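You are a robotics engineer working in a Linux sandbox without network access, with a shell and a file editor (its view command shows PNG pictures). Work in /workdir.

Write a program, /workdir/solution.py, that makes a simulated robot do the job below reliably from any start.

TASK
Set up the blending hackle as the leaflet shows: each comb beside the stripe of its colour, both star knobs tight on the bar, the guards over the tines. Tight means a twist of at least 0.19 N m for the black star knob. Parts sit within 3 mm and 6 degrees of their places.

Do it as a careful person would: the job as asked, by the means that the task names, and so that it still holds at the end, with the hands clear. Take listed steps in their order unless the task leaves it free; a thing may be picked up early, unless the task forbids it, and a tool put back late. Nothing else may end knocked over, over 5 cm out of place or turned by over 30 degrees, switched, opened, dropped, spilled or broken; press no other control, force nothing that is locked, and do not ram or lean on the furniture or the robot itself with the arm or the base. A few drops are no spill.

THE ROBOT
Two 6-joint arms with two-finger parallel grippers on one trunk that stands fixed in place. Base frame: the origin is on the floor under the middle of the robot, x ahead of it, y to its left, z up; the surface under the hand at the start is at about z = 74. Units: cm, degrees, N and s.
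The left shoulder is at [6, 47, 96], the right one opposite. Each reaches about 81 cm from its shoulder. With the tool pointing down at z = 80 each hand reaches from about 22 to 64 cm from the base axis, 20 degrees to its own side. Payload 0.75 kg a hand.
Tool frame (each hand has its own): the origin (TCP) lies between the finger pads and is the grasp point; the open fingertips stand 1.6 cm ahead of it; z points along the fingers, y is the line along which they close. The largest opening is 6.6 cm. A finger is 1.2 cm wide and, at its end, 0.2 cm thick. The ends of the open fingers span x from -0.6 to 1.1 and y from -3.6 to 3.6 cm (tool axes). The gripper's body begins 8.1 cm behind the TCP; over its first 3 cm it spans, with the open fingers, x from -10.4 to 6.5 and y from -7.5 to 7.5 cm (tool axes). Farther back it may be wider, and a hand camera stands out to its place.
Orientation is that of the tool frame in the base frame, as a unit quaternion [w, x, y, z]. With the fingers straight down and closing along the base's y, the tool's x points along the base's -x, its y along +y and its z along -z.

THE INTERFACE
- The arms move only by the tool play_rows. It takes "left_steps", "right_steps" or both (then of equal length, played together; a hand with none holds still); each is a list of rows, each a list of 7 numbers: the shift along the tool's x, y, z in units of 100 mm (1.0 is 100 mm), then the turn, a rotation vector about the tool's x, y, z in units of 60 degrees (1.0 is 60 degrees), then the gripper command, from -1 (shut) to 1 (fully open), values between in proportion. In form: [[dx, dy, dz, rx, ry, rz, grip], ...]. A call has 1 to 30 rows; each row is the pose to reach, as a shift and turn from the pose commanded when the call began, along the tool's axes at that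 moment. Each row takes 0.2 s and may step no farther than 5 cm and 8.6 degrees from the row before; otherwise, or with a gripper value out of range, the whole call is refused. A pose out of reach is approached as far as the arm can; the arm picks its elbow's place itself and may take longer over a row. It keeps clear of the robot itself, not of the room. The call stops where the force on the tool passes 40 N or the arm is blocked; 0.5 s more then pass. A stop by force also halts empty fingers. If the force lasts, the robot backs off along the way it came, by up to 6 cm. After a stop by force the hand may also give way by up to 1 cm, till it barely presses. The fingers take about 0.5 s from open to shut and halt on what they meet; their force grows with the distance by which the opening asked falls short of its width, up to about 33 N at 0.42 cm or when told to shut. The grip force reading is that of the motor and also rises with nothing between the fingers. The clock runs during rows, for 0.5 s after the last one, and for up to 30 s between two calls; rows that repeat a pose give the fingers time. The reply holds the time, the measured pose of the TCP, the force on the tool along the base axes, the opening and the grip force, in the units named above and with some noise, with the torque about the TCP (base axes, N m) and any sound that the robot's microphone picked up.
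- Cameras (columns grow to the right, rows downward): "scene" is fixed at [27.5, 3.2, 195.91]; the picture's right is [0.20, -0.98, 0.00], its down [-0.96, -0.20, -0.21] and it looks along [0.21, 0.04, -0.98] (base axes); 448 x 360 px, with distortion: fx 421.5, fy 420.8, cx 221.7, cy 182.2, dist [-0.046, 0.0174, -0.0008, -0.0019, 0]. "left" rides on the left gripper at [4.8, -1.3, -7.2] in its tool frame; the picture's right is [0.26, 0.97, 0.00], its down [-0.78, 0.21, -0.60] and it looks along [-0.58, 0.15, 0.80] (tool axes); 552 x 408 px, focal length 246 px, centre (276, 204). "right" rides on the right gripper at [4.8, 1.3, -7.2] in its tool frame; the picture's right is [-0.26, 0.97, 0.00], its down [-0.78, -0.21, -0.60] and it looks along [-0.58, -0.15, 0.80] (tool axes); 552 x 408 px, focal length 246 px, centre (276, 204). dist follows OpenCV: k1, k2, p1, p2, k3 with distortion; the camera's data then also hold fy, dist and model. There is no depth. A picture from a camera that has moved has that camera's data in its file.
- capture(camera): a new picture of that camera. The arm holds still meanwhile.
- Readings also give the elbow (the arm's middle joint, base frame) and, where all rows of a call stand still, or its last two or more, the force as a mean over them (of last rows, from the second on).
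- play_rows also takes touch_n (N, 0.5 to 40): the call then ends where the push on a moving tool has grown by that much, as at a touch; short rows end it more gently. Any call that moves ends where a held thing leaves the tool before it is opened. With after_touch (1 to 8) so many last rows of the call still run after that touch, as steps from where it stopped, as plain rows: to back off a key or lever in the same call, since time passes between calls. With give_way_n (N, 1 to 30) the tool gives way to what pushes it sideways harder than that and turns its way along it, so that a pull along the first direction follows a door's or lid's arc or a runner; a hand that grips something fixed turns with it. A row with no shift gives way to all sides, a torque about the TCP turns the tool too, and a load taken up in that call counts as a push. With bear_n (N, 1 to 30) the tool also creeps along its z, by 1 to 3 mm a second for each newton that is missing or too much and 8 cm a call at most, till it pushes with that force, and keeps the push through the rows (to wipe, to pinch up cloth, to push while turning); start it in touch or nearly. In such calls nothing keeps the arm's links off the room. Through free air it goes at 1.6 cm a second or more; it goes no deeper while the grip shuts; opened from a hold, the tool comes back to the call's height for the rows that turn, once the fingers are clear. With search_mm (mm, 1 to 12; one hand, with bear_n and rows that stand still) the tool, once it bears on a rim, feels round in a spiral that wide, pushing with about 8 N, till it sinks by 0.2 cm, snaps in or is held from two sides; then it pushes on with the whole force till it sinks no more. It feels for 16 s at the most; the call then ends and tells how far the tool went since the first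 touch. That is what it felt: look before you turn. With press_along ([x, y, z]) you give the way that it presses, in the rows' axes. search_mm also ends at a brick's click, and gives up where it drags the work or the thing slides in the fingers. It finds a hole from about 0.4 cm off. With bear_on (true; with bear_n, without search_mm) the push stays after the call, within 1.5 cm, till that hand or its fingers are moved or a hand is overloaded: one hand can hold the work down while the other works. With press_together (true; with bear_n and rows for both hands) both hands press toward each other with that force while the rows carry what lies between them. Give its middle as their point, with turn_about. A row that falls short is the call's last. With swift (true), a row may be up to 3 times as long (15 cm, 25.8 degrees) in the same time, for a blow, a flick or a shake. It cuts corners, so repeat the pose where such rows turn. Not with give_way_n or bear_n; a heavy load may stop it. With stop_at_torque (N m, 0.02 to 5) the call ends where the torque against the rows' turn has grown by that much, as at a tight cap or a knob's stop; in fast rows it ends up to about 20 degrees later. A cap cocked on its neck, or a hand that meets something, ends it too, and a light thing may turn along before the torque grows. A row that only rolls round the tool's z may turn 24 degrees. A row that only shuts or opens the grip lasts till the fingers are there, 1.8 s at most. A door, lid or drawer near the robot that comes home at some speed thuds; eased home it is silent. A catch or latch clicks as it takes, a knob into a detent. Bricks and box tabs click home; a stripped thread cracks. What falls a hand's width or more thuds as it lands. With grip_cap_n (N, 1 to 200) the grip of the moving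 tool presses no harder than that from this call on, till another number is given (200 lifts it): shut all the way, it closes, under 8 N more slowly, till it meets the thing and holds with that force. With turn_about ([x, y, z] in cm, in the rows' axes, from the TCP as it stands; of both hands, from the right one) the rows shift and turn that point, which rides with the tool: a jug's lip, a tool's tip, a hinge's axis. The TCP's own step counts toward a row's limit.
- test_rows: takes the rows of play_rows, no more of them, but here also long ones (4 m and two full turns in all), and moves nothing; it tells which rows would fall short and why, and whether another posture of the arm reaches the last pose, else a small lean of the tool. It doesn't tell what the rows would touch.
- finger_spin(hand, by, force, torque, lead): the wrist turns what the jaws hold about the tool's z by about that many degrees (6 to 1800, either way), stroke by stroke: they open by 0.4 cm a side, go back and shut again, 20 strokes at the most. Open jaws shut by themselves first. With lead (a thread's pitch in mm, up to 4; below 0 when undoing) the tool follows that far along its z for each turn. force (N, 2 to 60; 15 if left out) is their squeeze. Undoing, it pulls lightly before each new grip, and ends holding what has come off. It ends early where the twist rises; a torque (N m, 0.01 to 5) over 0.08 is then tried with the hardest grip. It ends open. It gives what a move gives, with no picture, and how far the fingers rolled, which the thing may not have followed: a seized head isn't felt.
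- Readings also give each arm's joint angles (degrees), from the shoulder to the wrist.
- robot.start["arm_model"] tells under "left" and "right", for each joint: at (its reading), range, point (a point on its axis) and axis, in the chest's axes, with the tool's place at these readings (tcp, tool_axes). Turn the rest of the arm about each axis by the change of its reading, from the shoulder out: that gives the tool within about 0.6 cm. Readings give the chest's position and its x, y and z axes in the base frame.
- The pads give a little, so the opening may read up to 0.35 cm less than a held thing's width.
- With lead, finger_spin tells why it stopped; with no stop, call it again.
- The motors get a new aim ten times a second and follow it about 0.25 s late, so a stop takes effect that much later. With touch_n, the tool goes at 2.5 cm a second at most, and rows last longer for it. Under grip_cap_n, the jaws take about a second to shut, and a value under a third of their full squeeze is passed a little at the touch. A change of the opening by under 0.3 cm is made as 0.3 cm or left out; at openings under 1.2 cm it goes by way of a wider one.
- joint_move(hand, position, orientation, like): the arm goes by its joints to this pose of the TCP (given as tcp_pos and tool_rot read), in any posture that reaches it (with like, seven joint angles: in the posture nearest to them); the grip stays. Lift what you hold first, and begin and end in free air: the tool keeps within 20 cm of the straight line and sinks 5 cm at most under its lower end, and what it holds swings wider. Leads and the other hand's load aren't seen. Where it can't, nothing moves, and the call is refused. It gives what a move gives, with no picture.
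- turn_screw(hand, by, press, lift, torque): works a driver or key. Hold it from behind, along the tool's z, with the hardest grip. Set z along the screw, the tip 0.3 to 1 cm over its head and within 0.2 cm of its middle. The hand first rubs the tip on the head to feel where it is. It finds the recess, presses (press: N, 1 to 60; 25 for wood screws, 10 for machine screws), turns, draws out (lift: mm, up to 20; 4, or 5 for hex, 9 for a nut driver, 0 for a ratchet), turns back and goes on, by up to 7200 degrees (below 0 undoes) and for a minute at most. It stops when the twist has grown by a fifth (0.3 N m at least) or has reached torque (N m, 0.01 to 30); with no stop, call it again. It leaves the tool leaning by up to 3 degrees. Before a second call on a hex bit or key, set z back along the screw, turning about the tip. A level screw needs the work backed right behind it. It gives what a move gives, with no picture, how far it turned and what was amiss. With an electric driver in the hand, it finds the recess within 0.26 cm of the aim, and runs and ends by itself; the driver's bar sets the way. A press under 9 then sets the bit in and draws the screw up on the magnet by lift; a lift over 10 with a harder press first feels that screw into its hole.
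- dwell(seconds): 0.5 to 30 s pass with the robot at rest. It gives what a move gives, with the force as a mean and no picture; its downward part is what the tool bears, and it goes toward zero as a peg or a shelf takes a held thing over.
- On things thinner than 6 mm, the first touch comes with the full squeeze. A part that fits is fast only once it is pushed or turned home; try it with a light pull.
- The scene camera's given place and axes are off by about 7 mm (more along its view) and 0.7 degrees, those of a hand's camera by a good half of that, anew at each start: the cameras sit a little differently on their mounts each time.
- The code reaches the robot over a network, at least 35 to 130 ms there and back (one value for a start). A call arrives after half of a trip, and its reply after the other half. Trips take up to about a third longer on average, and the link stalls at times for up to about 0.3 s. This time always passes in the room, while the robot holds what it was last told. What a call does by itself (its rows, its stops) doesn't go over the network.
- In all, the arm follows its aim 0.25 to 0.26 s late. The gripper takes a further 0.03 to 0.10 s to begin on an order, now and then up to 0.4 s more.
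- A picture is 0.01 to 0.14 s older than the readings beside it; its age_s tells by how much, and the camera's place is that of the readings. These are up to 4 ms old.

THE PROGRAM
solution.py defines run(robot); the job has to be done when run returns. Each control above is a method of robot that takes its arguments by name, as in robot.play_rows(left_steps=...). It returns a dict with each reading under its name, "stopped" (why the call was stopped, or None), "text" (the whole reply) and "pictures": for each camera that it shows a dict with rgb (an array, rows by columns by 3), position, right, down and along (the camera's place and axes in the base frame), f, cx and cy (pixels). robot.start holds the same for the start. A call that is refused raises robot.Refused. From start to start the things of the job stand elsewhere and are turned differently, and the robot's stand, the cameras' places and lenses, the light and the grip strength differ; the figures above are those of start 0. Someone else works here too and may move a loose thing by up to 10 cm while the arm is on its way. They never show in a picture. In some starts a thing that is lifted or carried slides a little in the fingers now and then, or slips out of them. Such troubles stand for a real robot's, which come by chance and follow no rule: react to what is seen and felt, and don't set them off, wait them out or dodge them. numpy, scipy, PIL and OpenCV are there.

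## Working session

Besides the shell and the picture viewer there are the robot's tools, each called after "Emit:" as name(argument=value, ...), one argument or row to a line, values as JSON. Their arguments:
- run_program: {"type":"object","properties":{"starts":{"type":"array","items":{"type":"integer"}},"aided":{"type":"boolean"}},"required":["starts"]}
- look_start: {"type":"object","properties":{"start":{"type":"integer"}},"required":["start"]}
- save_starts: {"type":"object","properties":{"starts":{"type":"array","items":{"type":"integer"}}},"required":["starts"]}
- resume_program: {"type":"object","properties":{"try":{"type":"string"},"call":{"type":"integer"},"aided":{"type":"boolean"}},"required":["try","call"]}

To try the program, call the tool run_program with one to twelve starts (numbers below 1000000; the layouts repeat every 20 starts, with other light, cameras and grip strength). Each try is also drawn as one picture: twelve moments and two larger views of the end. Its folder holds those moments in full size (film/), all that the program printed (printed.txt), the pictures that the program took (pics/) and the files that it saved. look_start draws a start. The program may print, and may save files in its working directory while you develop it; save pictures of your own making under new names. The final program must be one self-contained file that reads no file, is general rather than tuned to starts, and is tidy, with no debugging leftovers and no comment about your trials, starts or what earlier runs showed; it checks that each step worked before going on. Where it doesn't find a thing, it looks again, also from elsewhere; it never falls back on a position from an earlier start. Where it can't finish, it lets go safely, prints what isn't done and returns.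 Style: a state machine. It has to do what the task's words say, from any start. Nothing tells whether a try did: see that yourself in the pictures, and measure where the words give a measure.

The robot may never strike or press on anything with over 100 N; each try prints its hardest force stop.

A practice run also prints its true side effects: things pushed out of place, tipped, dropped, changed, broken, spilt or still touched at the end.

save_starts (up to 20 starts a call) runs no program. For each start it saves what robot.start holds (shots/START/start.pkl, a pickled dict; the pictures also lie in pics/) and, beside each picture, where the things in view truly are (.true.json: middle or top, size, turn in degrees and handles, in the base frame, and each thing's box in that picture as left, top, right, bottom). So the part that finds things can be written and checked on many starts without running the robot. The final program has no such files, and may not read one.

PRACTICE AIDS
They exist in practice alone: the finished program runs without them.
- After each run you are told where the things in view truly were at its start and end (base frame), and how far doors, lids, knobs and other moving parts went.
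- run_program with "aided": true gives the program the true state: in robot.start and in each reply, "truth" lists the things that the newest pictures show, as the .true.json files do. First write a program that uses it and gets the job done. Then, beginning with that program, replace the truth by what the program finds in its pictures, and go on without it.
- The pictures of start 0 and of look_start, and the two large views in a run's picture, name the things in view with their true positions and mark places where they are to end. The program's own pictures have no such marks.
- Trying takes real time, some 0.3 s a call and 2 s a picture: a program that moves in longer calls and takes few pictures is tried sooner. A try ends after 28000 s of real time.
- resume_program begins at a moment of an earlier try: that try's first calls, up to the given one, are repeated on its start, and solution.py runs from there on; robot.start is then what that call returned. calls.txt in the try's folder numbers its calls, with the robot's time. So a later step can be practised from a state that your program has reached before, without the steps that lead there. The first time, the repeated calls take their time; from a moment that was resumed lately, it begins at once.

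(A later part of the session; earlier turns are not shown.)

```bash
cd /workdir && cat src/00* src/10_geometry.py src/20_vision.py 2>/dev/null
```

```text
import itertools

import cv2
import numpy as np
from scipy.spatial import ConvexHull
from scipy.spatial.transform import Rotation

# ------------------------------------------------------------------ geometry (cm, degrees)


def shift(x=0.0, y=0.0, z=0.0):
    pose = np.eye(4)
    pose[:3, 3] = x, y, z
    return pose


def turn(x=0.0, y=0.0, z=0.0):
    pose = np.eye(4)
    pose[:3, :3] = cv2.Rodrigues(np.radians([x, y, z]))[0]
    return pose


def frame(axes, origin):
    pose = np.eye(4)
    left, _, right = np.linalg.svd(axes)
    pose[:3, :3], pose[:3, 3] = left @ right, origin
    return pose


def inverse(pose):
    result = np.eye(4)
    result[:3, :3] = pose[:3, :3].T
    result[:3, 3] = -pose[:3, :3].T @ pose[:3, 3]
    return result


def apply(pose, points):
    return np.asarray(points, float) @ pose[:3, :3].T + pose[:3, 3]


def moved(pose, step):
    """The pose after a shift and a turn (six numbers) in its own axes."""
    return pose @ shift(*step[:3]) @ turn(*step[3:])


def difference(start, end):
    """The step that moves start to end."""
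    between = inverse(start) @ end
    return np.r_[between[:3, 3], Rotation.from_matrix(between[:3, :3]).as_rotvec(degrees=True)]


def flat(x, y, z, yaw):
    return shift(x, y, z) @ turn(z=yaw)


def yaw_of(pose):
    return np.degrees(np.arctan2(pose[1, 0], pose[0, 0]))


def tilt_of(pose):
    return np.degrees(np.arccos(np.clip(pose[2, 2], -1, 1)))


def wrap(angle, period=360.0):
    return (angle + period / 2) % period - period / 2


def unit(vectors):
    return vectors / np.maximum(np.linalg.norm(vectors, axis=-1, keepdims=True), 1e-9)


def apart(a, b):
    """The level distance between two poses."""
    return np.linalg.norm(a[:2, 3] - b[:2, 3])


class Convex:
    """A convex body: its corners, its planes and its edges with their two faces."""

    def __init__(self, corners):
        self.corners = np.array(corners, float)
        hull = ConvexHull(self.corners)
        self.planes = np.unique(hull.equations.round(6), axis=0)
        edges = []
        for i, neighbours in enumerate(hull.neighbors):
            for j in neighbours:
                a, b = hull.equations[i, :3], hull.equations[j, :3]
                if j > i and a @ b < 0.9999:
                    ends = np.intersect1d(hull.simplices[i], hull.simplices[j])
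                    edges.append([*self.corners[ends], a, b])
        self.edges = np.array(edges)

    def pierce(self, eye, points):
        """Where the rays from the eye (0) through the points (1) enter and leave."""
        rate = (points - eye) @ self.planes[:, :3].T
        rate[np.abs(rate) < 1e-9] = 1e-9
        at = -(self.planes[:, :3] @ eye + self.planes[:, 3]) / rate
        return np.where(rate < 0, at, -np.inf).max(1), np.where(rate > 0, at, np.inf).min(1)

    def distance(self, points):
        """About how far the points lie outside (below zero: inside)."""
        return (points @ self.planes[:, :3].T + self.planes[:, 3]).max(1)


def box(length, width, bottom, top, x=0.0, y=0.0):
    return Convex(list(itertools.product((x - length / 2, x + length / 2),
                                         (y - width / 2, y + width / 2), (bottom, top))))


def ring(radius, z, count, phase=0.0, x=0.0, y=0.0):
    angle = np.radians(phase + np.arange(count) * 360 / count)
    return np.c_[x + radius * np.cos(angle), y + radius * np.sin(angle), np.full(count, z)]


def prism(radius, bottom, top, count, x=0.0, y=0.0):
    return Convex(np.r_[ring(radius, bottom, count, 0, x, y), ring(radius, top, count, 0, x, y)])


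# ------------------------------------------------------------------ pictures and edge fitting

GREY = np.array([0.3, 0.5, 0.2])


class View:
    """A picture without distortion, its camera's pose and the bodies that may hide things in it."""

    def __init__(self, picture, pose, gains=1.0):
        self.f, self.centre = picture["f"], np.array([picture["cx"], picture["cy"]])
        rgb = np.ascontiguousarray(picture["rgb"])
        if picture.get("dist") is not None:
            lens, ideal = (np.array([[self.f, 0, self.centre[0]], [0, fy, self.centre[1]], [0, 0, 1]])
                           for fy in (picture.get("fy", self.f), self.f))
            rgb = cv2.undistort(rgb, lens, np.array(picture["dist"], float), None, ideal)
        self.rgb = np.minimum(rgb * gains, 255 * np.min(gains)).astype(np.float32)
        self.size = np.array(rgb.shape[1::-1])
        self.pose = pose
        self.screens = []
        self.shades = {}

    @property
    def eye(self):
        return self.pose[:3, 3]

    def move_to(self, pose):
        change = pose @ inverse(self.pose)
        self.pose, self.screens = pose, [(change @ place, bodies) for place, bodies in self.screens]

    def hide(self, screens):
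        self.screens, self.shades = self.screens + screens, {}

    def project(self, points):
        local = apply(inverse(self.pose), points)
        depth = local[..., 2:]
        return np.where(depth > 0.3, self.f * local[..., :2] / np.maximum(depth, 0.3) + self.centre, -1e4)

    def rays(self, pixels):
        pixels = (np.asarray(pixels, float) - self.centre) / self.f
        return np.concatenate([pixels, np.ones_like(pixels[..., :1])], -1) @ self.pose[:3, :3].T

    def on_level(self, pixels, z):
        rays = self.rays(pixels)
        return self.eye + rays * (z - self.eye[2]) / np.minimum(rays[..., 2:], -1e-3)

    def inside(self, pixels, border=3):
        return ((pixels >= border) & (pixels <= self.size - 1 - border)).all(-1)

    def sample(self, image, pixels):
        maps = pixels.astype(np.float32).reshape(len(pixels), -1, 2)
        values = cv2.remap(image, maps, None, cv2.INTER_LINEAR, borderMode=cv2.BORDER_REPLICATE)
        return values.reshape(pixels.shape[:-1] + image.shape[2:])

    def shows(self, points, screens=()):
        """Which points lie in the picture with no known body before them."""
        shown = self.inside(self.project(points))
        for pose, bodies in [*self.screens, *screens]:
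            back = inverse(pose)
            eye, local = apply(back, self.eye), apply(back, points)
            for body in bodies:
                enter, leave = body.pierce(eye, local)
                shown &= ~((enter < leave) & (enter < 0.995) & (leave > 0))
        return shown

    def cover(self, screens):
        """A mask of the pixels that these bodies cover."""
        mask = np.zeros(self.rgb.shape[:2], np.uint8)
        for pose, bodies in screens:
            for body in bodies:
                pixels = self.project(apply(pose, body.corners))
                pixels = pixels[pixels[:, 0] > -1e4]
                if len(pixels) > 2:
                    hull = cv2.convexHull((pixels * 4).round().astype(np.int32))
                    cv2.fillConvexPoly(mask, hull, 1, shift=2)
        return mask > 0

    def shade(self, name):
        """A map from -1 to 1 of how well each pixel has the named colour."""
        if not self.shades:
            logs = np.log(cv2.GaussianBlur(self.rgb, (0, 0), 0.7) + 8)
            warm, green = logs[..., 0] - logs[..., 2], logs[..., 1] - (logs[..., 0] + logs[..., 2]) / 2
            light = np.exp(logs @ GREY.astype(np.float32))
            red = ramp(green, -0.13, -0.27) * ramp(warm, 0.25, 0.45)
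            plain = ramp(np.abs(warm), 0.26, 0.14)
            table = plain * ramp(green, 0.035, 0.065)
            self.shades = {"red": red, "blue": ramp(warm, -0.15, -0.4), "wood": ramp(warm, 0.2, 0.38) * (1 - red),
                           "table": table, "grey": plain - table, "black": ramp(light, 105, 75) * plain,
                           "light": ramp(light, 40, 280), "free": ~self.cover(self.screens)}
        return 2 * self.shades[name].astype(np.float32) - 1


def ramp(values, none, full):
    return np.clip((values - none) / (full - none), 0, 1)


class Plan:
    """A level grid over the table on which pictures are laid out and shapes are looked for."""

    def __init__(self, low, high, cell):
        self.cell = cell
        self.grid = np.stack(np.meshgrid(*(np.arange(a, b, cell) for a, b in zip(low, high)), indexing="ij"), -1)

    def layer(self, views, shade, *levels):
        """How well the upright column over each cell has the shade; 0 where no view shows it."""
        total, count = 0.0, 0.0
        for view in views:
            values = []
            for z in levels:
                pixels = view.project(np.dstack([self.grid, np.full(self.grid.shape[:2], z)]))
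                known = view.inside(pixels, 1) & (view.sample(view.shade("free"), pixels) > 0)
                values.append(np.where(known, view.sample(view.shade(shade), pixels), np.nan))
            values = np.fmin.reduce(values)
            total, count = total + np.nan_to_num(values), count + np.isfinite(values)
        return (total / np.maximum(count, 1)).astype(np.float32)

    def search(self, layers, yaws, count=1, gap=2.5):
        """The best places (score, x, y, yaw) of a shape: for each layer, rectangles (x, y, length, width, weight)."""
        reach = max(np.hypot(abs(x) + length / 2, abs(y) + width / 2)
                    for _, shape in layers for x, y, length, width, _ in shape)
        steps = np.arange(-int(reach / self.cell) - 1, int(reach / self.cell) + 2) * self.cell
        spots = np.stack(np.meshgrid(steps, steps, indexing="ij"), -1)
        scores = []
        for yaw in yaws:
            u, v = np.moveaxis(spots @ turn(z=yaw)[:2, :2], -1, 0)
            kernels = [sum(weight * ramp(length / 2 - np.abs(u - x), -self.cell / 2, self.cell / 2)
                           * ramp(width / 2 - np.abs(v - y), -self.cell / 2, self.cell / 2)
                           for x, y, length, width, weight in shape) for _, shape in layers]
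            scores.append(sum(cv2.filter2D(layer, -1, kernel, borderType=cv2.BORDER_CONSTANT)
                              for (layer, _), kernel in zip(layers, kernels)) / np.abs(kernels).sum())
        best, which, found = np.max(scores, 0), np.argmax(scores, 0), []
        for _ in range(count):
            cell = np.unravel_index(best.argmax(), best.shape)
            found.append((best[cell], *self.grid[cell], yaws[which[cell]]))
            best[np.linalg.norm(self.grid - self.grid[cell], axis=2) < gap] = -1
        return found


def edge_rows(a, b, outward, colour, eye, signed=True, spacing=0.016):
    """Samples along an edge: point, tangent, outward way, colour weights, sign flag.

    The weighted colour falls in the outward way, or, without a sign, just changes."""
    a, b = np.asarray(a, float), np.asarray(b, float)
    length = np.linalg.norm(b - a)
    count = int(np.clip(length / (spacing * np.linalg.norm((a + b) / 2 - eye)), 1, 60) + 0.5)
    margin = min(0.12 / length, 0.25)
    along = margin + (1 - 2 * margin) * (np.arange(count) + 0.5) / count
    rest = np.r_[(b - a) / length, outward, colour, signed]
    return np.c_[a + along[:, None] * (b - a), np.tile(rest, (count, 1))]


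def rectangle_rows(x, y, z, length, width, colour, eye, sign=1.0):
    corners = np.array([[1, 1, 0], [-1, 1, 0], [-1, -1, 0], [1, -1, 0]]) * [length / 2, width / 2, 0]
    return np.vstack([edge_rows(a + [x, y, z], b + [x, y, z], sign * unit(a + b), colour, eye)
                      for a, b in zip(corners, np.roll(corners, -1, 0))])


def circle_rows(x, y, z, radius, colour, count=16, sign=1.0):
    outward = ring(1.0, 0.0, count)
    return np.c_[outward * radius + [x, y, z], np.cross([0, 0, 1], outward), sign * outward,
                 np.tile(colour, (count, 1)), np.ones(count)]


def outline_rows(bodies, eye, colour, signed=True, rounding=0.0, spacing=0.016):
    """Samples along the silhouette of a union of convex bodies with rounded edges."""
    found = [np.zeros((0, 13))]
    for body in bodies:
        for a, b, first, second in body.edges:
            if (first @ (eye - a) > 0) == (second @ (eye - a) > 0):
                continue
            outward = unit(np.cross(b - a, a - eye))
            outward *= np.sign(outward @ (first + second))
            rows = edge_rows(a, b, outward, colour, eye, signed, spacing)
            for other in bodies:
                if other is not body:
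                    enter, leave = other.pierce(eye, rows[:, :3] + 0.03 * outward)
                    rows = rows[enter > leave]
            rows[:, :3] += rounding * outward
            found.append(rows)
    return np.vstack(found)


def crease_rows(bodies, eye, colour, signed=False):
    """Samples along the visible edges between two visible faces; the upper face is the inner side."""
    found = [np.zeros((0, 13))]
    for body in bodies:
        for a, b, first, second in body.edges:
            if min(first @ unit(eye - a), second @ unit(eye - a)) < 0.12:
                continue
            outward = (second - first) * (1 if first[2] > second[2] else -1)
            rows = edge_rows(a, b, unit(outward), colour, eye, signed)
            for other in bodies:
                if other is not body:
                    enter, leave = other.pierce(eye, rows[:, :3] + 0.02 * (first + second))
                    rows = rows[(enter > leave) | (enter > 1)]
            found.append(rows)
    return np.vstack(found)


def match_edges(view, pose, rows, reach, contrast):
    """For each sample: its pixel, its normal in the picture, how far along that the edge lies, and if one does."""
    points = apply(pose, rows[:, :3])
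    pixels = view.project(points)
    tangent = unit(view.project(points + 0.01 * rows[:, 3:6] @ pose[:3, :3].T) - pixels)
    normal = tangent[:, ::-1] * [-1, 1]
    outward = view.project(points + 0.01 * rows[:, 6:9] @ pose[:3, :3].T) - pixels
    normal *= np.where((outward * normal).sum(1) < 0, -1, 1)[:, None]
    steps = np.arange(-reach - 1.0, reach + 1.01, 0.5)
    line = pixels[:, None] + steps[:, None] * normal[:, None]
    colours = sum(view.sample(view.rgb, line + side * tangent[:, None]) for side in (-1, 0, 1)) / 3
    profile = (colours * rows[:, None, 9:12]).sum(2)
    slope = profile[:, :-2] - profile[:, 2:]
    slope = np.where(rows[:, 12:] > 0, slope, np.abs(slope))
    middle, steps = slope[:, 1:-1], steps[2:-2]
    peaks = (middle >= slope[:, :-2]) & (middle > slope[:, 2:]) & (middle > contrast)
    score = peaks * np.sqrt(np.abs(middle)) * np.exp(-0.5 * (steps / (0.7 * reach + 0.5)) ** 2)
    best, each = score.argmax(1), np.arange(len(rows))
    before, peak, after = (slope[each, best + k] for k in range(3))
    offset = steps[best] + 0.25 * (before - after) / np.minimum(before - 2 * peak + after, -1e-6)
    return pixels, normal, offset, peaks[each, best]


class Fit:
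    """A fitted pose, the share and number of the expected edge samples that agree with it, and its covariance."""

    def __init__(self, pose, share, count, covariance):
        self.pose, self.share, self.count, self.covariance = pose, share, count, covariance

    def worth(self):
        return self.count * self.share ** 2


def fit_pose(views, model, pose, sigma, reaches=(6, 4, 3, 2, 1.5), screens=(), prior=None, contrast=5.0):
    """Moves the pose till the model's edges lie on those of the views.

    model(eye) gives the edge samples; sigma tells how far the pose may stray from the prior, in its own axes."""
    prior = pose if prior is None else prior
    stiffness = 1 / np.asarray(sigma, float) ** 2
    for reach in reaches:
        slopes, offsets, expected = [np.zeros((0, 6))], [np.zeros(0)], 0
        for view in views:
            rows = model(apply(inverse(pose), view.eye))
            rows = rows[view.shows(apply(pose, rows[:, :3]), screens)]
            if len(rows) == 0:
                continue
            pixels, normal, offset, found = match_edges(view, pose, rows, reach, contrast)
            change = [view.project(apply(moved(pose, 1e-3 * step), rows[:, :3])) - pixels for step in np.eye(6)]
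            slopes.append(np.einsum("knd,nd->nk", 1e3 * np.array(change), normal)[found])
            offsets.append(offset[found])
            expected += len(rows)
        slopes, offsets = np.vstack(slopes), np.concatenate(offsets)
        step, strayed = np.zeros(6), difference(prior, pose)
        for scale in np.geomspace(reach, max(reach / 5, 0.35), 5):
            weight = 2 / (1 + ((offsets - slopes @ step) / scale) ** 2) ** 2 / max(scale, 1.0) ** 2
            information = slopes.T @ (slopes * weight[:, None]) + np.diag(stiffness)
            step = np.linalg.solve(information, slopes.T @ (weight * offsets) - stiffness * strayed)
        pose = moved(pose, step)
    count = int((np.abs(offsets - slopes @ step) < 0.8).sum())
    return Fit(pose, count / max(expected, 1), count, np.linalg.inv(information))


def best_fit(views, model, guesses, sigma, reaches, screens=(), enough=0.85):
    """The best of the fits from several first guesses."""
    fits = []
    for guess in guesses:
        fits.append(fit_pose(views, model, guess, sigma, reaches, screens))
        if fits[-1].share > enough and fits[-1].count > 15:
            break
    return max(fits, key=Fit.worth)
```

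```bash
cd /workdir && cat src/30_arm.py
```

```text
# ------------------------------------------------------------------ the arms

SHOULDER = np.array([6.0, 47.0, 96.0])
UPPER_ARM, ELBOW_SET, FOREARM, HAND = 30.0, 5.955, 30.0, 19.97
JOINT_LOW = np.array([-170, -45, 27, -115, 14, -168])
JOINT_HIGH = np.array([170, 66, 150, 115, 122, 168])
STIFFNESS = np.array([1.2, 4.0, 5.0, 0.8, 2.5, 0.15])  # N m a degree
OPEN = 6.6
TABLE = 74.0
DOWN = np.diag([-1.0, 1.0, -1.0, 1.0])
TIPS = shift(0.47, 0.0, 1.6)
CAMERAS = {
    "left": frame([[0.2563, -0.7758, -0.5765], [0.9666, 0.2055, 0.1531], [0, -0.5965, 0.8026]], [4.858, -1.2, -7.138]),
    "right": frame([[-0.2562, -0.7756, -0.5769], [0.9666, -0.2054, -0.1531], [0, -0.5969, 0.8024]],
                   [4.865, 1.263, -7.223]),
}
# How far the terms of an arm's error model may stray: base, flange, joint zeros, waves of the big joints, links.
ERROR_SIGMA = np.r_[[0.3] * 6, [0.15] * 3, [0.3] * 3, 1, 1, 1, 2.5, 1.5, 2.5, [0.45] * 6, 0.3, 0.3]


def hand_pose(point, heading, lean=0.0, towards=None):
    """The tool with its fingertips at the point, its camera facing the heading and its fingers leaning.

    They point away from the wrist towards the heading, unless another bearing is given."""
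    towards = heading if towards is None else towards
    return shift(*point) @ turn(z=towards) @ turn(y=-lean) @ turn(z=heading - towards) @ DOWN @ inverse(TIPS)


def forward(shoulder, angles, stretch=(0.0, 0.0)):
    waist, lift, elbow, roll, pitch, spin = angles
    return (shift(*shoulder) @ turn(z=waist) @ turn(y=lift) @ shift(ELBOW_SET, 0, UPPER_ARM + stretch[0])
            @ turn(y=elbow) @ shift(z=FOREARM + stretch[1]) @ turn(z=roll) @ turn(y=pitch) @ turn(z=spin)
            @ shift(z=HAND))


def backward(shoulder, pose):
    """The joint angles for a tool pose; for one out of reach, those of the straight arm."""
    wrist = pose[:3, 3] - HAND * pose[:3, 2] - shoulder
    upper, span = np.hypot(UPPER_ARM, ELBOW_SET), np.linalg.norm(wrist)
    bend = np.arctan2(ELBOW_SET, UPPER_ARM)
    cosines = (upper ** 2 + span ** 2 - FOREARM ** 2) / (2 * upper * span), \
        (span ** 2 - upper ** 2 - FOREARM ** 2) / (2 * upper * FOREARM)
    inner, outer = np.arccos(np.clip(cosines, -1, 1))
    waist, lift, elbow = np.degrees([np.arctan2(wrist[1], wrist[0]),
                                     np.arctan2(np.hypot(*wrist[:2]), wrist[2]) - inner - bend, outer + bend])
    rest = (turn(z=waist) @ turn(y=lift + elbow))[:3, :3].T @ pose[:3, :3]
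    hand = np.arctan2(rest[1, 2], rest[0, 2]), np.arccos(np.clip(rest[2, 2], -1, 1)), np.arctan2(rest[2, 1], -rest[2, 0])
    return np.r_[waist, lift, elbow, np.degrees(hand)]


def in_range(angles):
    return bool(((angles > JOINT_LOW) & (angles < JOINT_HIGH)).all())


def finger_rows(width):
    """Samples along the dark outline of the two open fingertips."""
    rows = []
    for side in (1, -1):
        front, rear = np.array([[0.964, side * (width / 2 + 0.031), 1.672], [-0.016, side * (width / 2 - 0.019), 1.555]])
        for a, b, outward in ((front, front + [0.609, side * 1.275, -3], [1, 0, 0.6]), (front, rear, [0, -side, 0.5]),
                              (rear, rear + [-1.053, side * 0.285, -3], [-0.3, -side, 0])):
            rows.append(edge_rows(a, b, outward, -GREY, CAMERAS["left"][:3, 3], spacing=0.013))
    return np.vstack(rows)


def finger_body(side, levels):
    return Convex([[x, side * y, z] for z, xs, ys in levels for x in xs for y in ys])


FINGERS = {side: [finger_body(side, [(1.72, (-0.08, 1.02), (-0.05, 0.1)), (-4.2, (-2.15, 2.25), (0.45, 2.6))]),
                  finger_body(side, [(-4.05, (-2.1, 2.35), (0.4, 2.5)), (-4.7, (-2.3, 3.0), (0.4, 2.65)),
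                                     (-6.2, (-2.8, 2.95), (0.4, 2.75))])] for side in (1, -1)}


PALM = box(16.9, 15, -18, -8.1, x=-1.95)


def finger_screens(pose, width):
    return [(pose @ shift(y=side * width / 2), bodies) for side, bodies in FINGERS.items()]


class Trouble(Exception):
    """A step did not work."""


class Arm:
    """One arm. Its poses are those of the real fingers: the motor readings corrected by an error model."""

    def __init__(self, robot, name):
        self.robot, self.name = robot, name
        self.side = 1 if name == "left" else -1
        self.shoulder = SHOULDER * [1, self.side, 1]
        self.errors = np.zeros(len(ERROR_SIGMA))
        self.mount = CAMERAS[name]
        self.gains = np.ones(3)
        self.opening = OPEN
        self.part = self.hold = None
        self.read(robot.start)
        self.resume()

    def read(self, reply):
        w, x, y, z = reply[self.name + "_tool_rot"]
        joints = np.delete(reply[self.name + "_joint angles"], 2) * [-self.side, 1, 1, -self.side, 1, -self.side]
        axes = Rotation.from_quat([x, y, z, w]).as_matrix() + forward(self.shoulder, joints)[:3, :3]
        self.angles = backward(self.shoulder, frame(axes, reply[self.name + "_tcp_pos"]))
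        self.width = reply[self.name + "_grip_width"]
        self.reply = reply

    def pose_at(self, angles, errors=None):
        errors = self.errors if errors is None else errors
        wave = np.radians(2 * (angles[:3] - [-35 * self.side, 35, 70]))
        angles = angles + errors[12:18] + np.r_[errors[18:21] * np.sin(wave) + errors[21:24] * (np.cos(wave) - 1), 0, 0, 0]
        base = moved(shift(*self.shoulder), errors[:6])
        return moved(base @ forward(np.zeros(3), angles, errors[24:26]), errors[6:12])

    @property
    def pose(self):
        return self.pose_at(self.angles)

    @property
    def tips(self):
        return (self.pose @ TIPS)[:3, 3]

    def solve(self, pose):
        """The joint angles that put the real fingers at this pose."""
        ideal = angles = backward(self.shoulder, pose)
        aim = pose
        for _ in range(3):
            aim = pose @ inverse(self.pose_at(angles)) @ forward(self.shoulder, angles)
            angles = backward(self.shoulder, aim)
        angles[5] = ideal[5] + wrap(angles[5] - ideal[5])
        return angles

    def reaches(self, pose):
        return in_range(self.solve(pose))

    def nearest(self, pose):
        """The pose, tipped about the fingertips towards the shoulder as far as the arm's length needs."""
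        tips = (pose @ TIPS)[:3, 3]
        radial = flat(*tips, self.bearing(tips))
        for lean in range(0, 40, 2):
            tipped = radial @ turn(y=-lean) @ inverse(radial) @ pose
            if self.solve(tipped)[2] > JOINT_LOW[2]:
                break
        return tipped

    def bearing(self, point):
        return np.degrees(np.arctan2(point[1] - self.shoulder[1], point[0] - self.shoulder[0]))

    def distance(self, point):
        return np.linalg.norm(point[:2] - self.shoulder[:2])

    def slack(self, angles):
        """How far each joint sags under its order, and how far friction lets it trail."""
        lift, fore = np.radians([angles[1], angles[1] + angles[2]])
        load = 5.4 * np.sin(lift + 0.17) + 2.9 * np.sin(fore)
        return (np.array([0, 0.2 + 0.14 * load, 0.35, 0, 0, 0]),
                np.array([0.06, 0.16 + 0.095 * abs(load), 0.2, 0.06, 0.06, 0.06]))

    def levers(self, angles):
        """For each joint, its torque for a unit force on the fingertips along each of the base axes."""
        tips = [(forward(self.shoulder, angles + step) @ TIPS)[:3, 3] for step in np.r_[np.zeros((1, 6)), 1e-3 * np.eye(6)]]
        return np.degrees(np.array(tips[1:]) - tips[0]) * 10

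    def order_for(self, angles, way, push=None):
        sag, trail = self.slack(angles)
        strain = 0 if push is None else self.levers(angles) @ push / STIFFNESS
        return forward(self.shoulder, angles - sag + way * trail + strain)

    def push(self):
        """The force of the fingertips, told by how far the joints stay from their orders."""
        sag, trail = self.slack(self.angles)
        strain = backward(self.shoulder, self.aim) + sag - self.way * trail - self.angles
        weight = 1 / (0.15 + 0.3 * trail[:5]) / STIFFNESS[:5]
        return np.linalg.lstsq(self.levers(self.angles)[:5] * weight[:, None],
                               (strain * STIFFNESS)[:5] * weight, rcond=None)[0]

    def resume(self):
        """Takes up from the readings after the robot has moved or stopped by itself."""
        self.way = np.zeros(6)
        self.aim = self.order_for(self.angles, self.way)

    def orders(self, path, push):
        """The orders that lead the joints along a path, each joint with the lead that its friction needs."""
        orders, before = [], self.angles
        for angles in path:
            moving = np.abs(angles - before) > 0.04
            self.way = np.where(moving, np.sign(angles - before), self.way)
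            before = np.where(moving, angles, before)
            orders.append(self.order_for(angles, self.way, push))
        return orders

    def route(self, stations, speed=3.5, straight=True):
        """Joint angles for rows through the stations, at a speed in cm a row, slowing down at the end."""
        dense, last = [self.angles], self.pose
        for station in stations:
            step = difference(last, station)
            count = int(max(np.linalg.norm(step[:3]) / 2, np.linalg.norm(step[3:]) / 6)) + 1
            if straight:
                dense += [self.solve(moved(last, step * k / count)) for k in range(1, count + 1)]
            else:
                dense += list(np.linspace(dense[-1], self.solve(station), count + 1)[1:])
            last = station
        dense = np.array(dense)
        if not in_range(dense[-1]):
            raise Trouble(f"the {self.name} hand can't reach there")
        poses = [forward(self.shoulder, angles) for angles in dense]
        steps = np.array([difference(a, b) for a, b in zip(poses, poses[1:])])
        lengths = np.maximum(np.linalg.norm(steps[:, :3], axis=1), np.linalg.norm(steps[:, 3:], axis=1) / 2.2)
        marks = np.r_[0, np.cumsum(np.maximum(lengths, 0.25 * np.abs(np.diff(dense, axis=0)).max(1)) + 1e-6)]
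        stops, pace = [marks[-1]], min(speed, 0.12)
        while stops[-1] - pace > 0:
            stops.append(stops[-1] - pace)
            pace = min(speed, 2.5 * pace)
        return np.array([[np.interp(stop, marks, joint) for joint in dense.T] for stop in stops[::-1]])

    def go(self, *stations, speed=3.5, straight=True, **options):
        return drive({self: self.route(stations, speed, straight)}, **options)

    def grip(self, opening, **options):
        self.opening = opening
        play([{self: self.aim}] * 2, **options)

    def view(self, picture=None):
        picture = picture or self.robot.capture(camera=self.name)["pictures"][self.name]
        view = View(picture, self.pose @ self.mount, self.gains)
        view.arm, view.angles = self, self.angles
        view.screens = finger_screens(self.pose, self.width)
        return view

    def balance(self, view):
        """Sets the camera's gains so that the table has its usual colour."""
        pixels = view.project(np.dstack([Plan((33, -45), (62, 45), 0.5).grid, np.full((58, 180), TABLE)]))
        colours = view.sample(cv2.blur(view.rgb, (5, 5)), pixels)[view.inside(pixels)] + 1
        logs = np.log(colours)
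        warm, green = logs[:, 0] - logs[:, 2], logs[:, 1] - (logs[:, 0] + logs[:, 2]) / 2
        table = (np.abs(warm - 0.08) < 0.2) & (green > 0.06) & (colours[:, 1] > 60)
        if table.sum() > 200:
            change = np.array([132, 142, 127]) / np.median(colours[table], 0)
            self.gains = self.gains * change
            view.rgb, view.shades = np.minimum(view.rgb * change, 255 * self.gains.min()).astype(np.float32), {}

    def find_fingers(self, picture):
        """Measures the camera's place on the gripper from the open fingers in its picture."""
        rows = finger_rows(self.width)
        fit = fit_pose([View(picture, CAMERAS[self.name])], lambda eye: rows, np.eye(4), [0.35] * 3 + [0.25] * 3,
                       (24, 24, 16, 10, 6, 4, 3, 2))
        self.mount = inverse(fit.pose) @ CAMERAS[self.name]
        return fit.share > 0.8


def drive(paths, free=True, push=None, pause=False, may_stop=False, **options):
    """Leads arms along paths of joint angles, all at once. Tells whether they got through.

    With pause the fingers first go to their ordered opening. A free move touches nothing, so the
    readings at its end show where the motors' aim really is."""
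    count = max(len(path) for path in paths.values())
    orders = {}
    for arm, path in paths.items():
        marks = np.linspace(len(path), 1, count)[::-1] - 1
        orders[arm] = [arm.aim] + arm.orders(np.transpose([np.interp(marks, range(len(path)), joint)
                                                           for joint in np.transpose(path)]), push)
    rows = [{arm: arm.aim for arm in paths}] * pause
    for index in range(count):
        steps = {arm: difference(*poses[index:index + 2]) for arm, poses in orders.items()}
        parts = int(max(max(np.linalg.norm(step[:3]) / 4.7, np.linalg.norm(step[3:]) / 8.4) for step in steps.values())) + 1
        rows += [{arm: moved(orders[arm][index], step * k / parts) for arm, step in steps.items()}
                 for k in range(1, parts + 1)]
    done = all(play(rows[first:first + 30], may_stop, **options) for first in range(0, len(rows), 30))
    if done and free:
        for arm in paths:
            drift = difference(arm.aim, arm.order_for(arm.angles, arm.way))
            arm.aim = moved(arm.aim, drift * (1.0 if np.linalg.norm(drift[:3]) > 0.5 else 0.6))
    return done


def play(rows, may_stop=False, **options):
    """Sends rows, each an order for the same arms, to the motors."""
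    for arm in rows[0]:
        grip = float(np.clip(2 * arm.opening / OPEN - 1, -1, 1))
        options[arm.name + "_steps"] = [(difference(arm.aim, row[arm]) / [10, 10, 10, 60, 60, 60]).tolist() + [grip]
                                        for row in rows]
    reply = arm.robot.play_rows(**options)
    for arm, order in rows[-1].items():
        arm.read(reply)
        arm.aim = order
        if reply["stopped"]:
            arm.resume()
    if reply["stopped"] and not may_stop:
        raise Trouble(f"the {arm.name} arm was stopped: {reply['stopped']}")
    return not reply["stopped"]


class Calibration:
    """A Kalman filter over both arms' error models and the places of the things that lie flat on the table."""

    def __init__(self, arms):
        self.arms = arms
        self.values = np.zeros(2 * len(ERROR_SIGMA))
        self.covariance = np.diag(np.tile(ERROR_SIGMA, 2) ** 2)
        self.marks = {}

    def add(self, name, pose):
        """Starts a landmark anew near this pose."""
        if name not in self.marks:
            self.marks[name] = len(self.values), pose[2, 3]
            self.values, self.covariance = np.pad(self.values, (0, 3)), np.pad(self.covariance, (0, 3))
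        own = slice(self.marks[name][0], self.marks[name][0] + 3)
        self.values[own] = pose[0, 3], pose[1, 3], yaw_of(pose)
        self.covariance[own], self.covariance[:, own] = 0, 0
        self.covariance[own, own] = np.diag([10.0, 10.0, 20.0]) ** 2

    def loosen(self, name, cm, degrees):
        """Allows for a landmark having crept."""
        own = self.marks[name][0] + np.arange(3)
        self.covariance[own, own] += np.square([cm, cm, degrees])

    def place(self, name, values=None):
        first, height = self.marks[name]
        x, y, yaw = (self.values if values is None else values)[first:first + 3]
        return flat(x, y, height, yaw)

    def update(self, name, view, fit):
        """Takes in a sighting of a landmark, and puts the view's camera where the new model has it."""
        arm, size = view.arm, len(ERROR_SIGMA)
        seen = inverse(view.pose) @ fit.pose
        own = size * self.arms.index(arm) + np.arange(size)
        used = np.r_[own, self.marks[name][0] + np.arange(3)]
        noise = 4 * fit.covariance + np.diag([0.1, 0.1, 0.15, 0.8, 0.8, 0.3]) ** 2

        def misfit(values):
            return difference(self.place(name, values), arm.pose_at(view.angles, values[own]) @ arm.mount @ seen)

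        for fresh in (False, True):
            values = self.values
            for _ in range(2):
                slopes, now = np.zeros((6, len(values))), misfit(values)
                slopes[:, used] = np.array([misfit(values + 1e-3 * step) - now
                                            for step in np.eye(len(values))[used]]).T * 1e3
                surprise = now + slopes @ (self.values - values)
                weight = np.linalg.inv(slopes @ self.covariance @ slopes.T + noise)
                gain = self.covariance @ slopes.T @ weight
                values = self.values - gain @ surprise
            self.surprise = surprise @ weight @ surprise
            if self.surprise < 30:
                self.values, self.covariance = values, self.covariance - gain @ slopes @ self.covariance
                break
            if not fresh:
                self.add(name, flat(*fit.pose[:2, 3], self.marks[name][1], yaw_of(fit.pose)))
        for number, each in enumerate(self.arms):
            each.errors = self.values[size * number:size * (number + 1)].copy()
        view.move_to(arm.pose_at(view.angles) @ arm.mount)
        return view.pose @ seen
```

```bash
cd /workdir && cat src/40_parts.py
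```

```text
# ------------------------------------------------------------------ the parts

RED_CHANNEL, GREEN_CHANNEL = np.array([1.0, 0, 0]), np.array([0, 1.0, 0])
WARM = np.array([1.0, 0, -1.0])

# The block's frame: origin in the middle of its top, x along it, the blue stripe towards +y.
BLOCK_TOP, BLOCK_LENGTH, BLOCK_WIDTH = 77.6, 29.0, 9.6
POCKET_X, POCKET_Y, POCKET_DEPTH = (-6.75, -2.25, 2.25, 6.75), 1.7, 1.2
STUD_X, STUD_TOP, STRIPE_Y = 12.2, 2.1, 3.76
BLOCK_ROWS = [(0, 0, BLOCK_LENGTH, BLOCK_WIDTH, RED_CHANNEL, 1), (0, STRIPE_Y, 17.56, 0.88, RED_CHANNEL, -1),
              (0, -STRIPE_Y, 17.56, 0.88, GREEN_CHANNEL, -1),
              *[(x, POCKET_Y, 4.1, 1.91, RED_CHANNEL, -1) for x in POCKET_X],
              *[(x, -POCKET_Y, 4.1, 1.91, GREEN_CHANNEL, -1) for x in POCKET_X]]
TRAY_TOP, TRAY_FLOOR, TRAY_SIZE, TRAY_RIM = 75.3, 74.6, np.array([33.9, 26.0]), 0.52


def block_model(eye):
    return np.vstack([rectangle_rows(x, y, 0, length, width, colour, eye, sign)
                      for x, y, length, width, colour, sign in BLOCK_ROWS])


def tray_model(eye):
    (length, width), rim = TRAY_SIZE, TRAY_RIM
    outer = outline_rows([box(length, width, TABLE - TRAY_TOP, 0)], eye, WARM)
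    rows = [outer]
    for axis, side in itertools.product((0, 1), (1, -1)):
        inward, half = -side * np.eye(3)[axis], np.r_[TRAY_SIZE / 2 - rim, 0]
        middle, along = -inward * half, np.eye(3)[1 - axis] * half
        middle[2] = TRAY_FLOOR - TRAY_TOP if inward @ (eye - middle) > 0 else 0
        rows.append(edge_rows(middle - along, middle + along, inward, WARM, eye))
    return np.vstack(rows)


def search_block(views):
    plan = Plan((16, -36), (78, 32), 0.4)
    top = [(0, 0, BLOCK_LENGTH, BLOCK_WIDTH, 1.0), (0, STRIPE_Y, 18, 0.9, -1), (0, -STRIPE_Y, 18, 0.9, -1)]
    around = [(0, 0, BLOCK_LENGTH + 6, BLOCK_WIDTH + 6, 1.0), (0, 0, BLOCK_LENGTH, BLOCK_WIDTH, -1.0)]
    layers = [(plan.layer(views, "wood", BLOCK_TOP), top), (plan.layer(views, "table", BLOCK_TOP), around),
              (plan.layer(views, "blue", BLOCK_TOP), [(0, STRIPE_Y, 18, 0.9, 4)]),
              (plan.layer(views, "red", BLOCK_TOP), [(0, -STRIPE_Y, 18, 0.9, 4)])]
    return [flat(x, y, BLOCK_TOP, yaw) for _, x, y, yaw in plan.search(layers, np.arange(-180, 180, 4), 3)]


def with_blue_left(view, block):
    """The block's pose, turned round if its bluer stripe lies on the wrong side."""
    warmth = []
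    for y in (STRIPE_Y, -STRIPE_Y):
        points = apply(block, np.linspace((-8, y, 0), (8, y, 0), 33))
        colours = view.sample(view.rgb, view.project(points))[view.shows(points)] + 8
        warmth.append(np.log(colours[:, 0] / colours[:, 2]).mean() if len(colours) else 0.4)
    return block if warmth[0] < warmth[1] else block @ turn(z=180)


def search_tray(views, side):
    plan = Plan((15, side * 35 - 35), (85, side * 35 + 35), 0.4)
    length, width = TRAY_SIZE
    rim = [(0, 0, length + 0.6, width + 0.6, 2), (0, 0, length - 1.8, width - 1.8, -2)]
    inner = [(0, 0, length - 2, width - 2, 1), (0, 0, length - 7, width - 7, -1)]
    outer = [(0, 0, length + 6, width + 6, 1), (0, 0, length + 1, width + 1, -1)]
    layers = [(plan.layer(views, shade, TRAY_TOP), shape) for shade, shape in
              (("wood", rim), ("grey", inner), ("table", outer))]
    score, x, y, yaw = plan.search(layers, np.arange(-24, 25, 2))[0]
    return score, flat(x, y, TRAY_TOP, yaw)


# A comb's frame: origin between the tines where the fingertips take it, x along the row of tines.
COMB_GRIP, COMB_HEIGHT = 6.7, 9.2
COMB_COLOURS = {"blue": np.array([0.5, -1.5, 1.0]), "red": np.array([0.8, -1.6, 0.8])}
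COMB_CORE = [box(3.76, 1.56, 0.12 - COMB_GRIP, 1.1 - COMB_GRIP), box(3.76, 0.66, 1.09 - COMB_GRIP, 3.1 - COMB_GRIP)]
COMB_SUNK = [box(3.76, 1.56, 1.05 - COMB_GRIP, 1.1 - COMB_GRIP), COMB_CORE[1]]
COMB_BODIES = [box(4.05, 1.85, -COMB_GRIP, 1.25 - COMB_GRIP), box(4.05, 0.95, 1.2 - COMB_GRIP, 3.25 - COMB_GRIP),
               box(3.7, 0.32, 3.25 - COMB_GRIP, COMB_HEIGHT - COMB_GRIP)]


def comb_model(colour, core=COMB_CORE):
    def model(eye):
        rows = outline_rows(core, eye, COMB_COLOURS[colour], rounding=0.12, spacing=0.01)
        enter, leave = COMB_BODIES[2].pierce(eye, rows[:, :3])
        return rows[enter > leave]
    return model


def comb_search(colour):
    def search(views, low, high):
        plan = Plan(low, high, 0.2)
        layer = plan.layer(views, colour, TRAY_FLOOR + 0.3, TRAY_FLOOR + 1.4, TRAY_FLOOR + 2.5)
        shape = [(0, 0, 4, 0.9, 1.0), (0, 0, 4.8, 2.2, -0.15)]
        return [flat(x, y, TRAY_FLOOR + COMB_GRIP, yaw)
                for score, x, y, yaw in plan.search([(layer, shape)], np.arange(0, 180, 10), 6, 3.0) if score > -0.1]
    return search


# The frames of the bar, a guard and a knob: origin in the middle of the top, x along the part or through a lobe.
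BAR_LENGTH, BAR_WIDTH, BAR_HEIGHT = 27.2, 2.3, 1.2
GUARD_LENGTH, GUARD_WIDTH, GUARD_HEIGHT = 19.2, 1.6, 2.6
KNOB_RADIUS, KNOB_HEIGHT = 1.32, 1.8
BAR_BODIES = [box(BAR_LENGTH, BAR_WIDTH, -BAR_HEIGHT, 0)]
GUARD_BODIES = [box(GUARD_LENGTH, GUARD_WIDTH, -GUARD_HEIGHT, 0)]
KNOB_BODIES = [Convex(np.vstack([ring(KNOB_RADIUS, z, 6, phase) for z in (-1.12, -0.06) for phase in (6.3, -6.3)]
                                + [ring(1.23, 0, 12, 15)])), prism(0.68, -KNOB_HEIGHT, -1.11, 12)]


def bar_model(eye):
    holes = [circle_rows(x, 0, 0, 0.37, GREY, 12) * np.r_[np.ones(12), 0] for x in (STUD_X, -STUD_X)]
    return np.vstack([outline_rows(BAR_BODIES, eye, GREY, False), crease_rows(BAR_BODIES, eye, GREY), *holes])


def guard_model(eye):
    return np.vstack([outline_rows(GUARD_BODIES, eye, WARM), crease_rows(GUARD_BODIES, eye, GREY)])


def knob_model(eye):
    rows = [outline_rows(KNOB_BODIES, eye, -GREY, spacing=0.01)]
    if unit(eye)[2] > 0.2:
        rows.append(circle_rows(0, 0, 0, 0.325, -GREY, 12))
    return np.vstack(rows)


def disc(radius):
    return cv2.getStructuringElement(cv2.MORPH_ELLIPSE, (2 * int(radius) + 1,) * 2)


def search_bar(views, low, high):
    plan = Plan(low, high, 0.3)
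    light, wood, table = (plan.layer(views, shade, TABLE + 2) for shade in ("light", "wood", "table"))
    ridge = np.sqrt(cv2.morphologyEx(light, cv2.MORPH_TOPHAT, disc(2.4 / plan.cell))) - np.maximum(wood, table) / 2
    strip = [(0, 0, BAR_LENGTH, BAR_WIDTH, 1.3), (0, 0, BAR_LENGTH + 4, BAR_WIDTH + 1.5, -0.3)]
    return [flat(x, y, TABLE + 2, yaw) for _, x, y, yaw in plan.search([(ridge, strip)], np.arange(0, 180, 3), 5)]


def search_guards(views, low, high):
    plan = Plan(low, high, 0.25)
    wood = plan.layer(views, "wood", TRAY_TOP + 0.6, TRAY_TOP + 1.5, TRAY_TOP + 2.4)
    strip = [(0, 0, GUARD_LENGTH, GUARD_WIDTH, 2), (0, 0, GUARD_LENGTH + 3, GUARD_WIDTH + 1.8, -0.8)]
    return [flat(x, y, TRAY_TOP + GUARD_HEIGHT, yaw)
            for _, x, y, yaw in plan.search([(wood, strip)], np.arange(0, 180, 3), 5, 3.0)]


def search_knobs(views, low, high):
    plan = Plan(low, high, 0.2)
    light = np.log(cv2.GaussianBlur(plan.layer(views, "light", TRAY_FLOOR + 1), (0, 0), 2.5) + 1.4)
    around = [np.roll(light, step, (0, 1)) for step in ring(2.6 / plan.cell, 0, 10)[:, :2].astype(int)]
    ground = sum(plan.layer(views, shade, TRAY_FLOOR) for shade in ("table", "grey"))
    layers = [(np.sort(around, 0)[1] - light, [(0, 0, 1, 1, 1)]), (np.minimum(ground, -0.7), [(0, 0, 9, 9, 0.005)])]
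    return [flat(x, y, TRAY_FLOOR + KNOB_HEIGHT, 0) for _, x, y, _ in plan.search(layers, [0], 6)]


def search_edge(views):
    """Where the table begins."""
    plan = Plan((12, -45), (48, 45), 0.25)
    table = np.sum([np.clip(plan.layer([view], "table", TABLE), -0.3, 1) for view in views], (0, 2))
    rise = np.convolve(table, np.repeat([1, -1], 8), "same")
    return plan.grid[8 + rise[8:-8].argmax(), 0, 0] - plan.cell / 2


class Kind:
    """A sort of thing: its shape, how it is found and fitted in pictures, and how the fingers take it.

    variants are other first guesses for a fit; width is what the shut fingers read on it, depth how far
    under its origin their tips go, and turns are the turns about its upright that leave it the same."""

    def __init__(self, name, bodies, model=None, search=None, variants=(), width=0.0, depth=0.0, turns=(0, 180)):
        self.name, self.bodies, self.model, self.search = name, bodies, model, search
        self.variants, self.width, self.depth, self.turns = [np.eye(4), *variants], width, depth, turns
        self.seated_model = model
        self.skin = np.vstack([np.linspace(a, b, int(np.linalg.norm(b - a) / 0.7) + 2)
                               for body in bodies for a, b, _, _ in body.edges])
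        self.height = -self.skin[:, 2].min()

    def grasps(self, lean, x=0.0):
        """Tool poses in the thing's frame."""
        return [turn(z=angle) @ hand_pose((x, 0, -self.depth), 0, lean) for angle in self.turns]


def comb_kind(colour):
    kind = Kind(colour + " comb", COMB_BODIES, comb_model(colour), comb_search(colour), (turn(z=25), turn(z=-25)), 0.17)
    kind.seated_model = comb_model(colour, COMB_SUNK)
    return kind


BLOCK = Kind("block", [box(BLOCK_LENGTH, BLOCK_WIDTH, TABLE - BLOCK_TOP, -0.02)], block_model)
TRAY = Kind("tray", [box(*TRAY_SIZE, TABLE - TRAY_TOP, 0)], tray_model)
BLUE_COMB, RED_COMB = comb_kind("blue"), comb_kind("red")
BAR = Kind("bar", BAR_BODIES, bar_model, search_bar, (shift(x=2.5), shift(x=-2.5)), 2.26, 0.75)
GUARD = Kind("guard", GUARD_BODIES, guard_model, search_guards, (shift(x=2), shift(x=-2)), 1.5, 1.1)
KNOB = Kind("knob", KNOB_BODIES, knob_model, search_knobs, (turn(z=20), turn(z=40)), 2.5, 0.75, range(0, 360, 20))

# Where the parts belong, in the block's frame and in the leaflet's order.
TINE_TOP, GUARD_ROOF = COMB_HEIGHT - POCKET_DEPTH, 0.6
SEATS = {BLUE_COMB: [shift(x, POCKET_Y, COMB_GRIP - POCKET_DEPTH) for x in POCKET_X],
         RED_COMB: [shift(x, -POCKET_Y, COMB_GRIP - POCKET_DEPTH) for x in POCKET_X],
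         BAR: [shift(z=BAR_HEIGHT)],
         KNOB: [shift(x, 0, BAR_HEIGHT + KNOB_HEIGHT) for x in (STUD_X, -STUD_X)],
         GUARD: [shift(0, y, TINE_TOP + GUARD_ROOF) for y in (POCKET_Y, -POCKET_Y)]}


class Part:
    """A part with its pose: in the base frame while it is loose, in the block's frame once it is fitted."""

    def __init__(self, kind, pose):
        self.kind, self.pose = kind, pose
```

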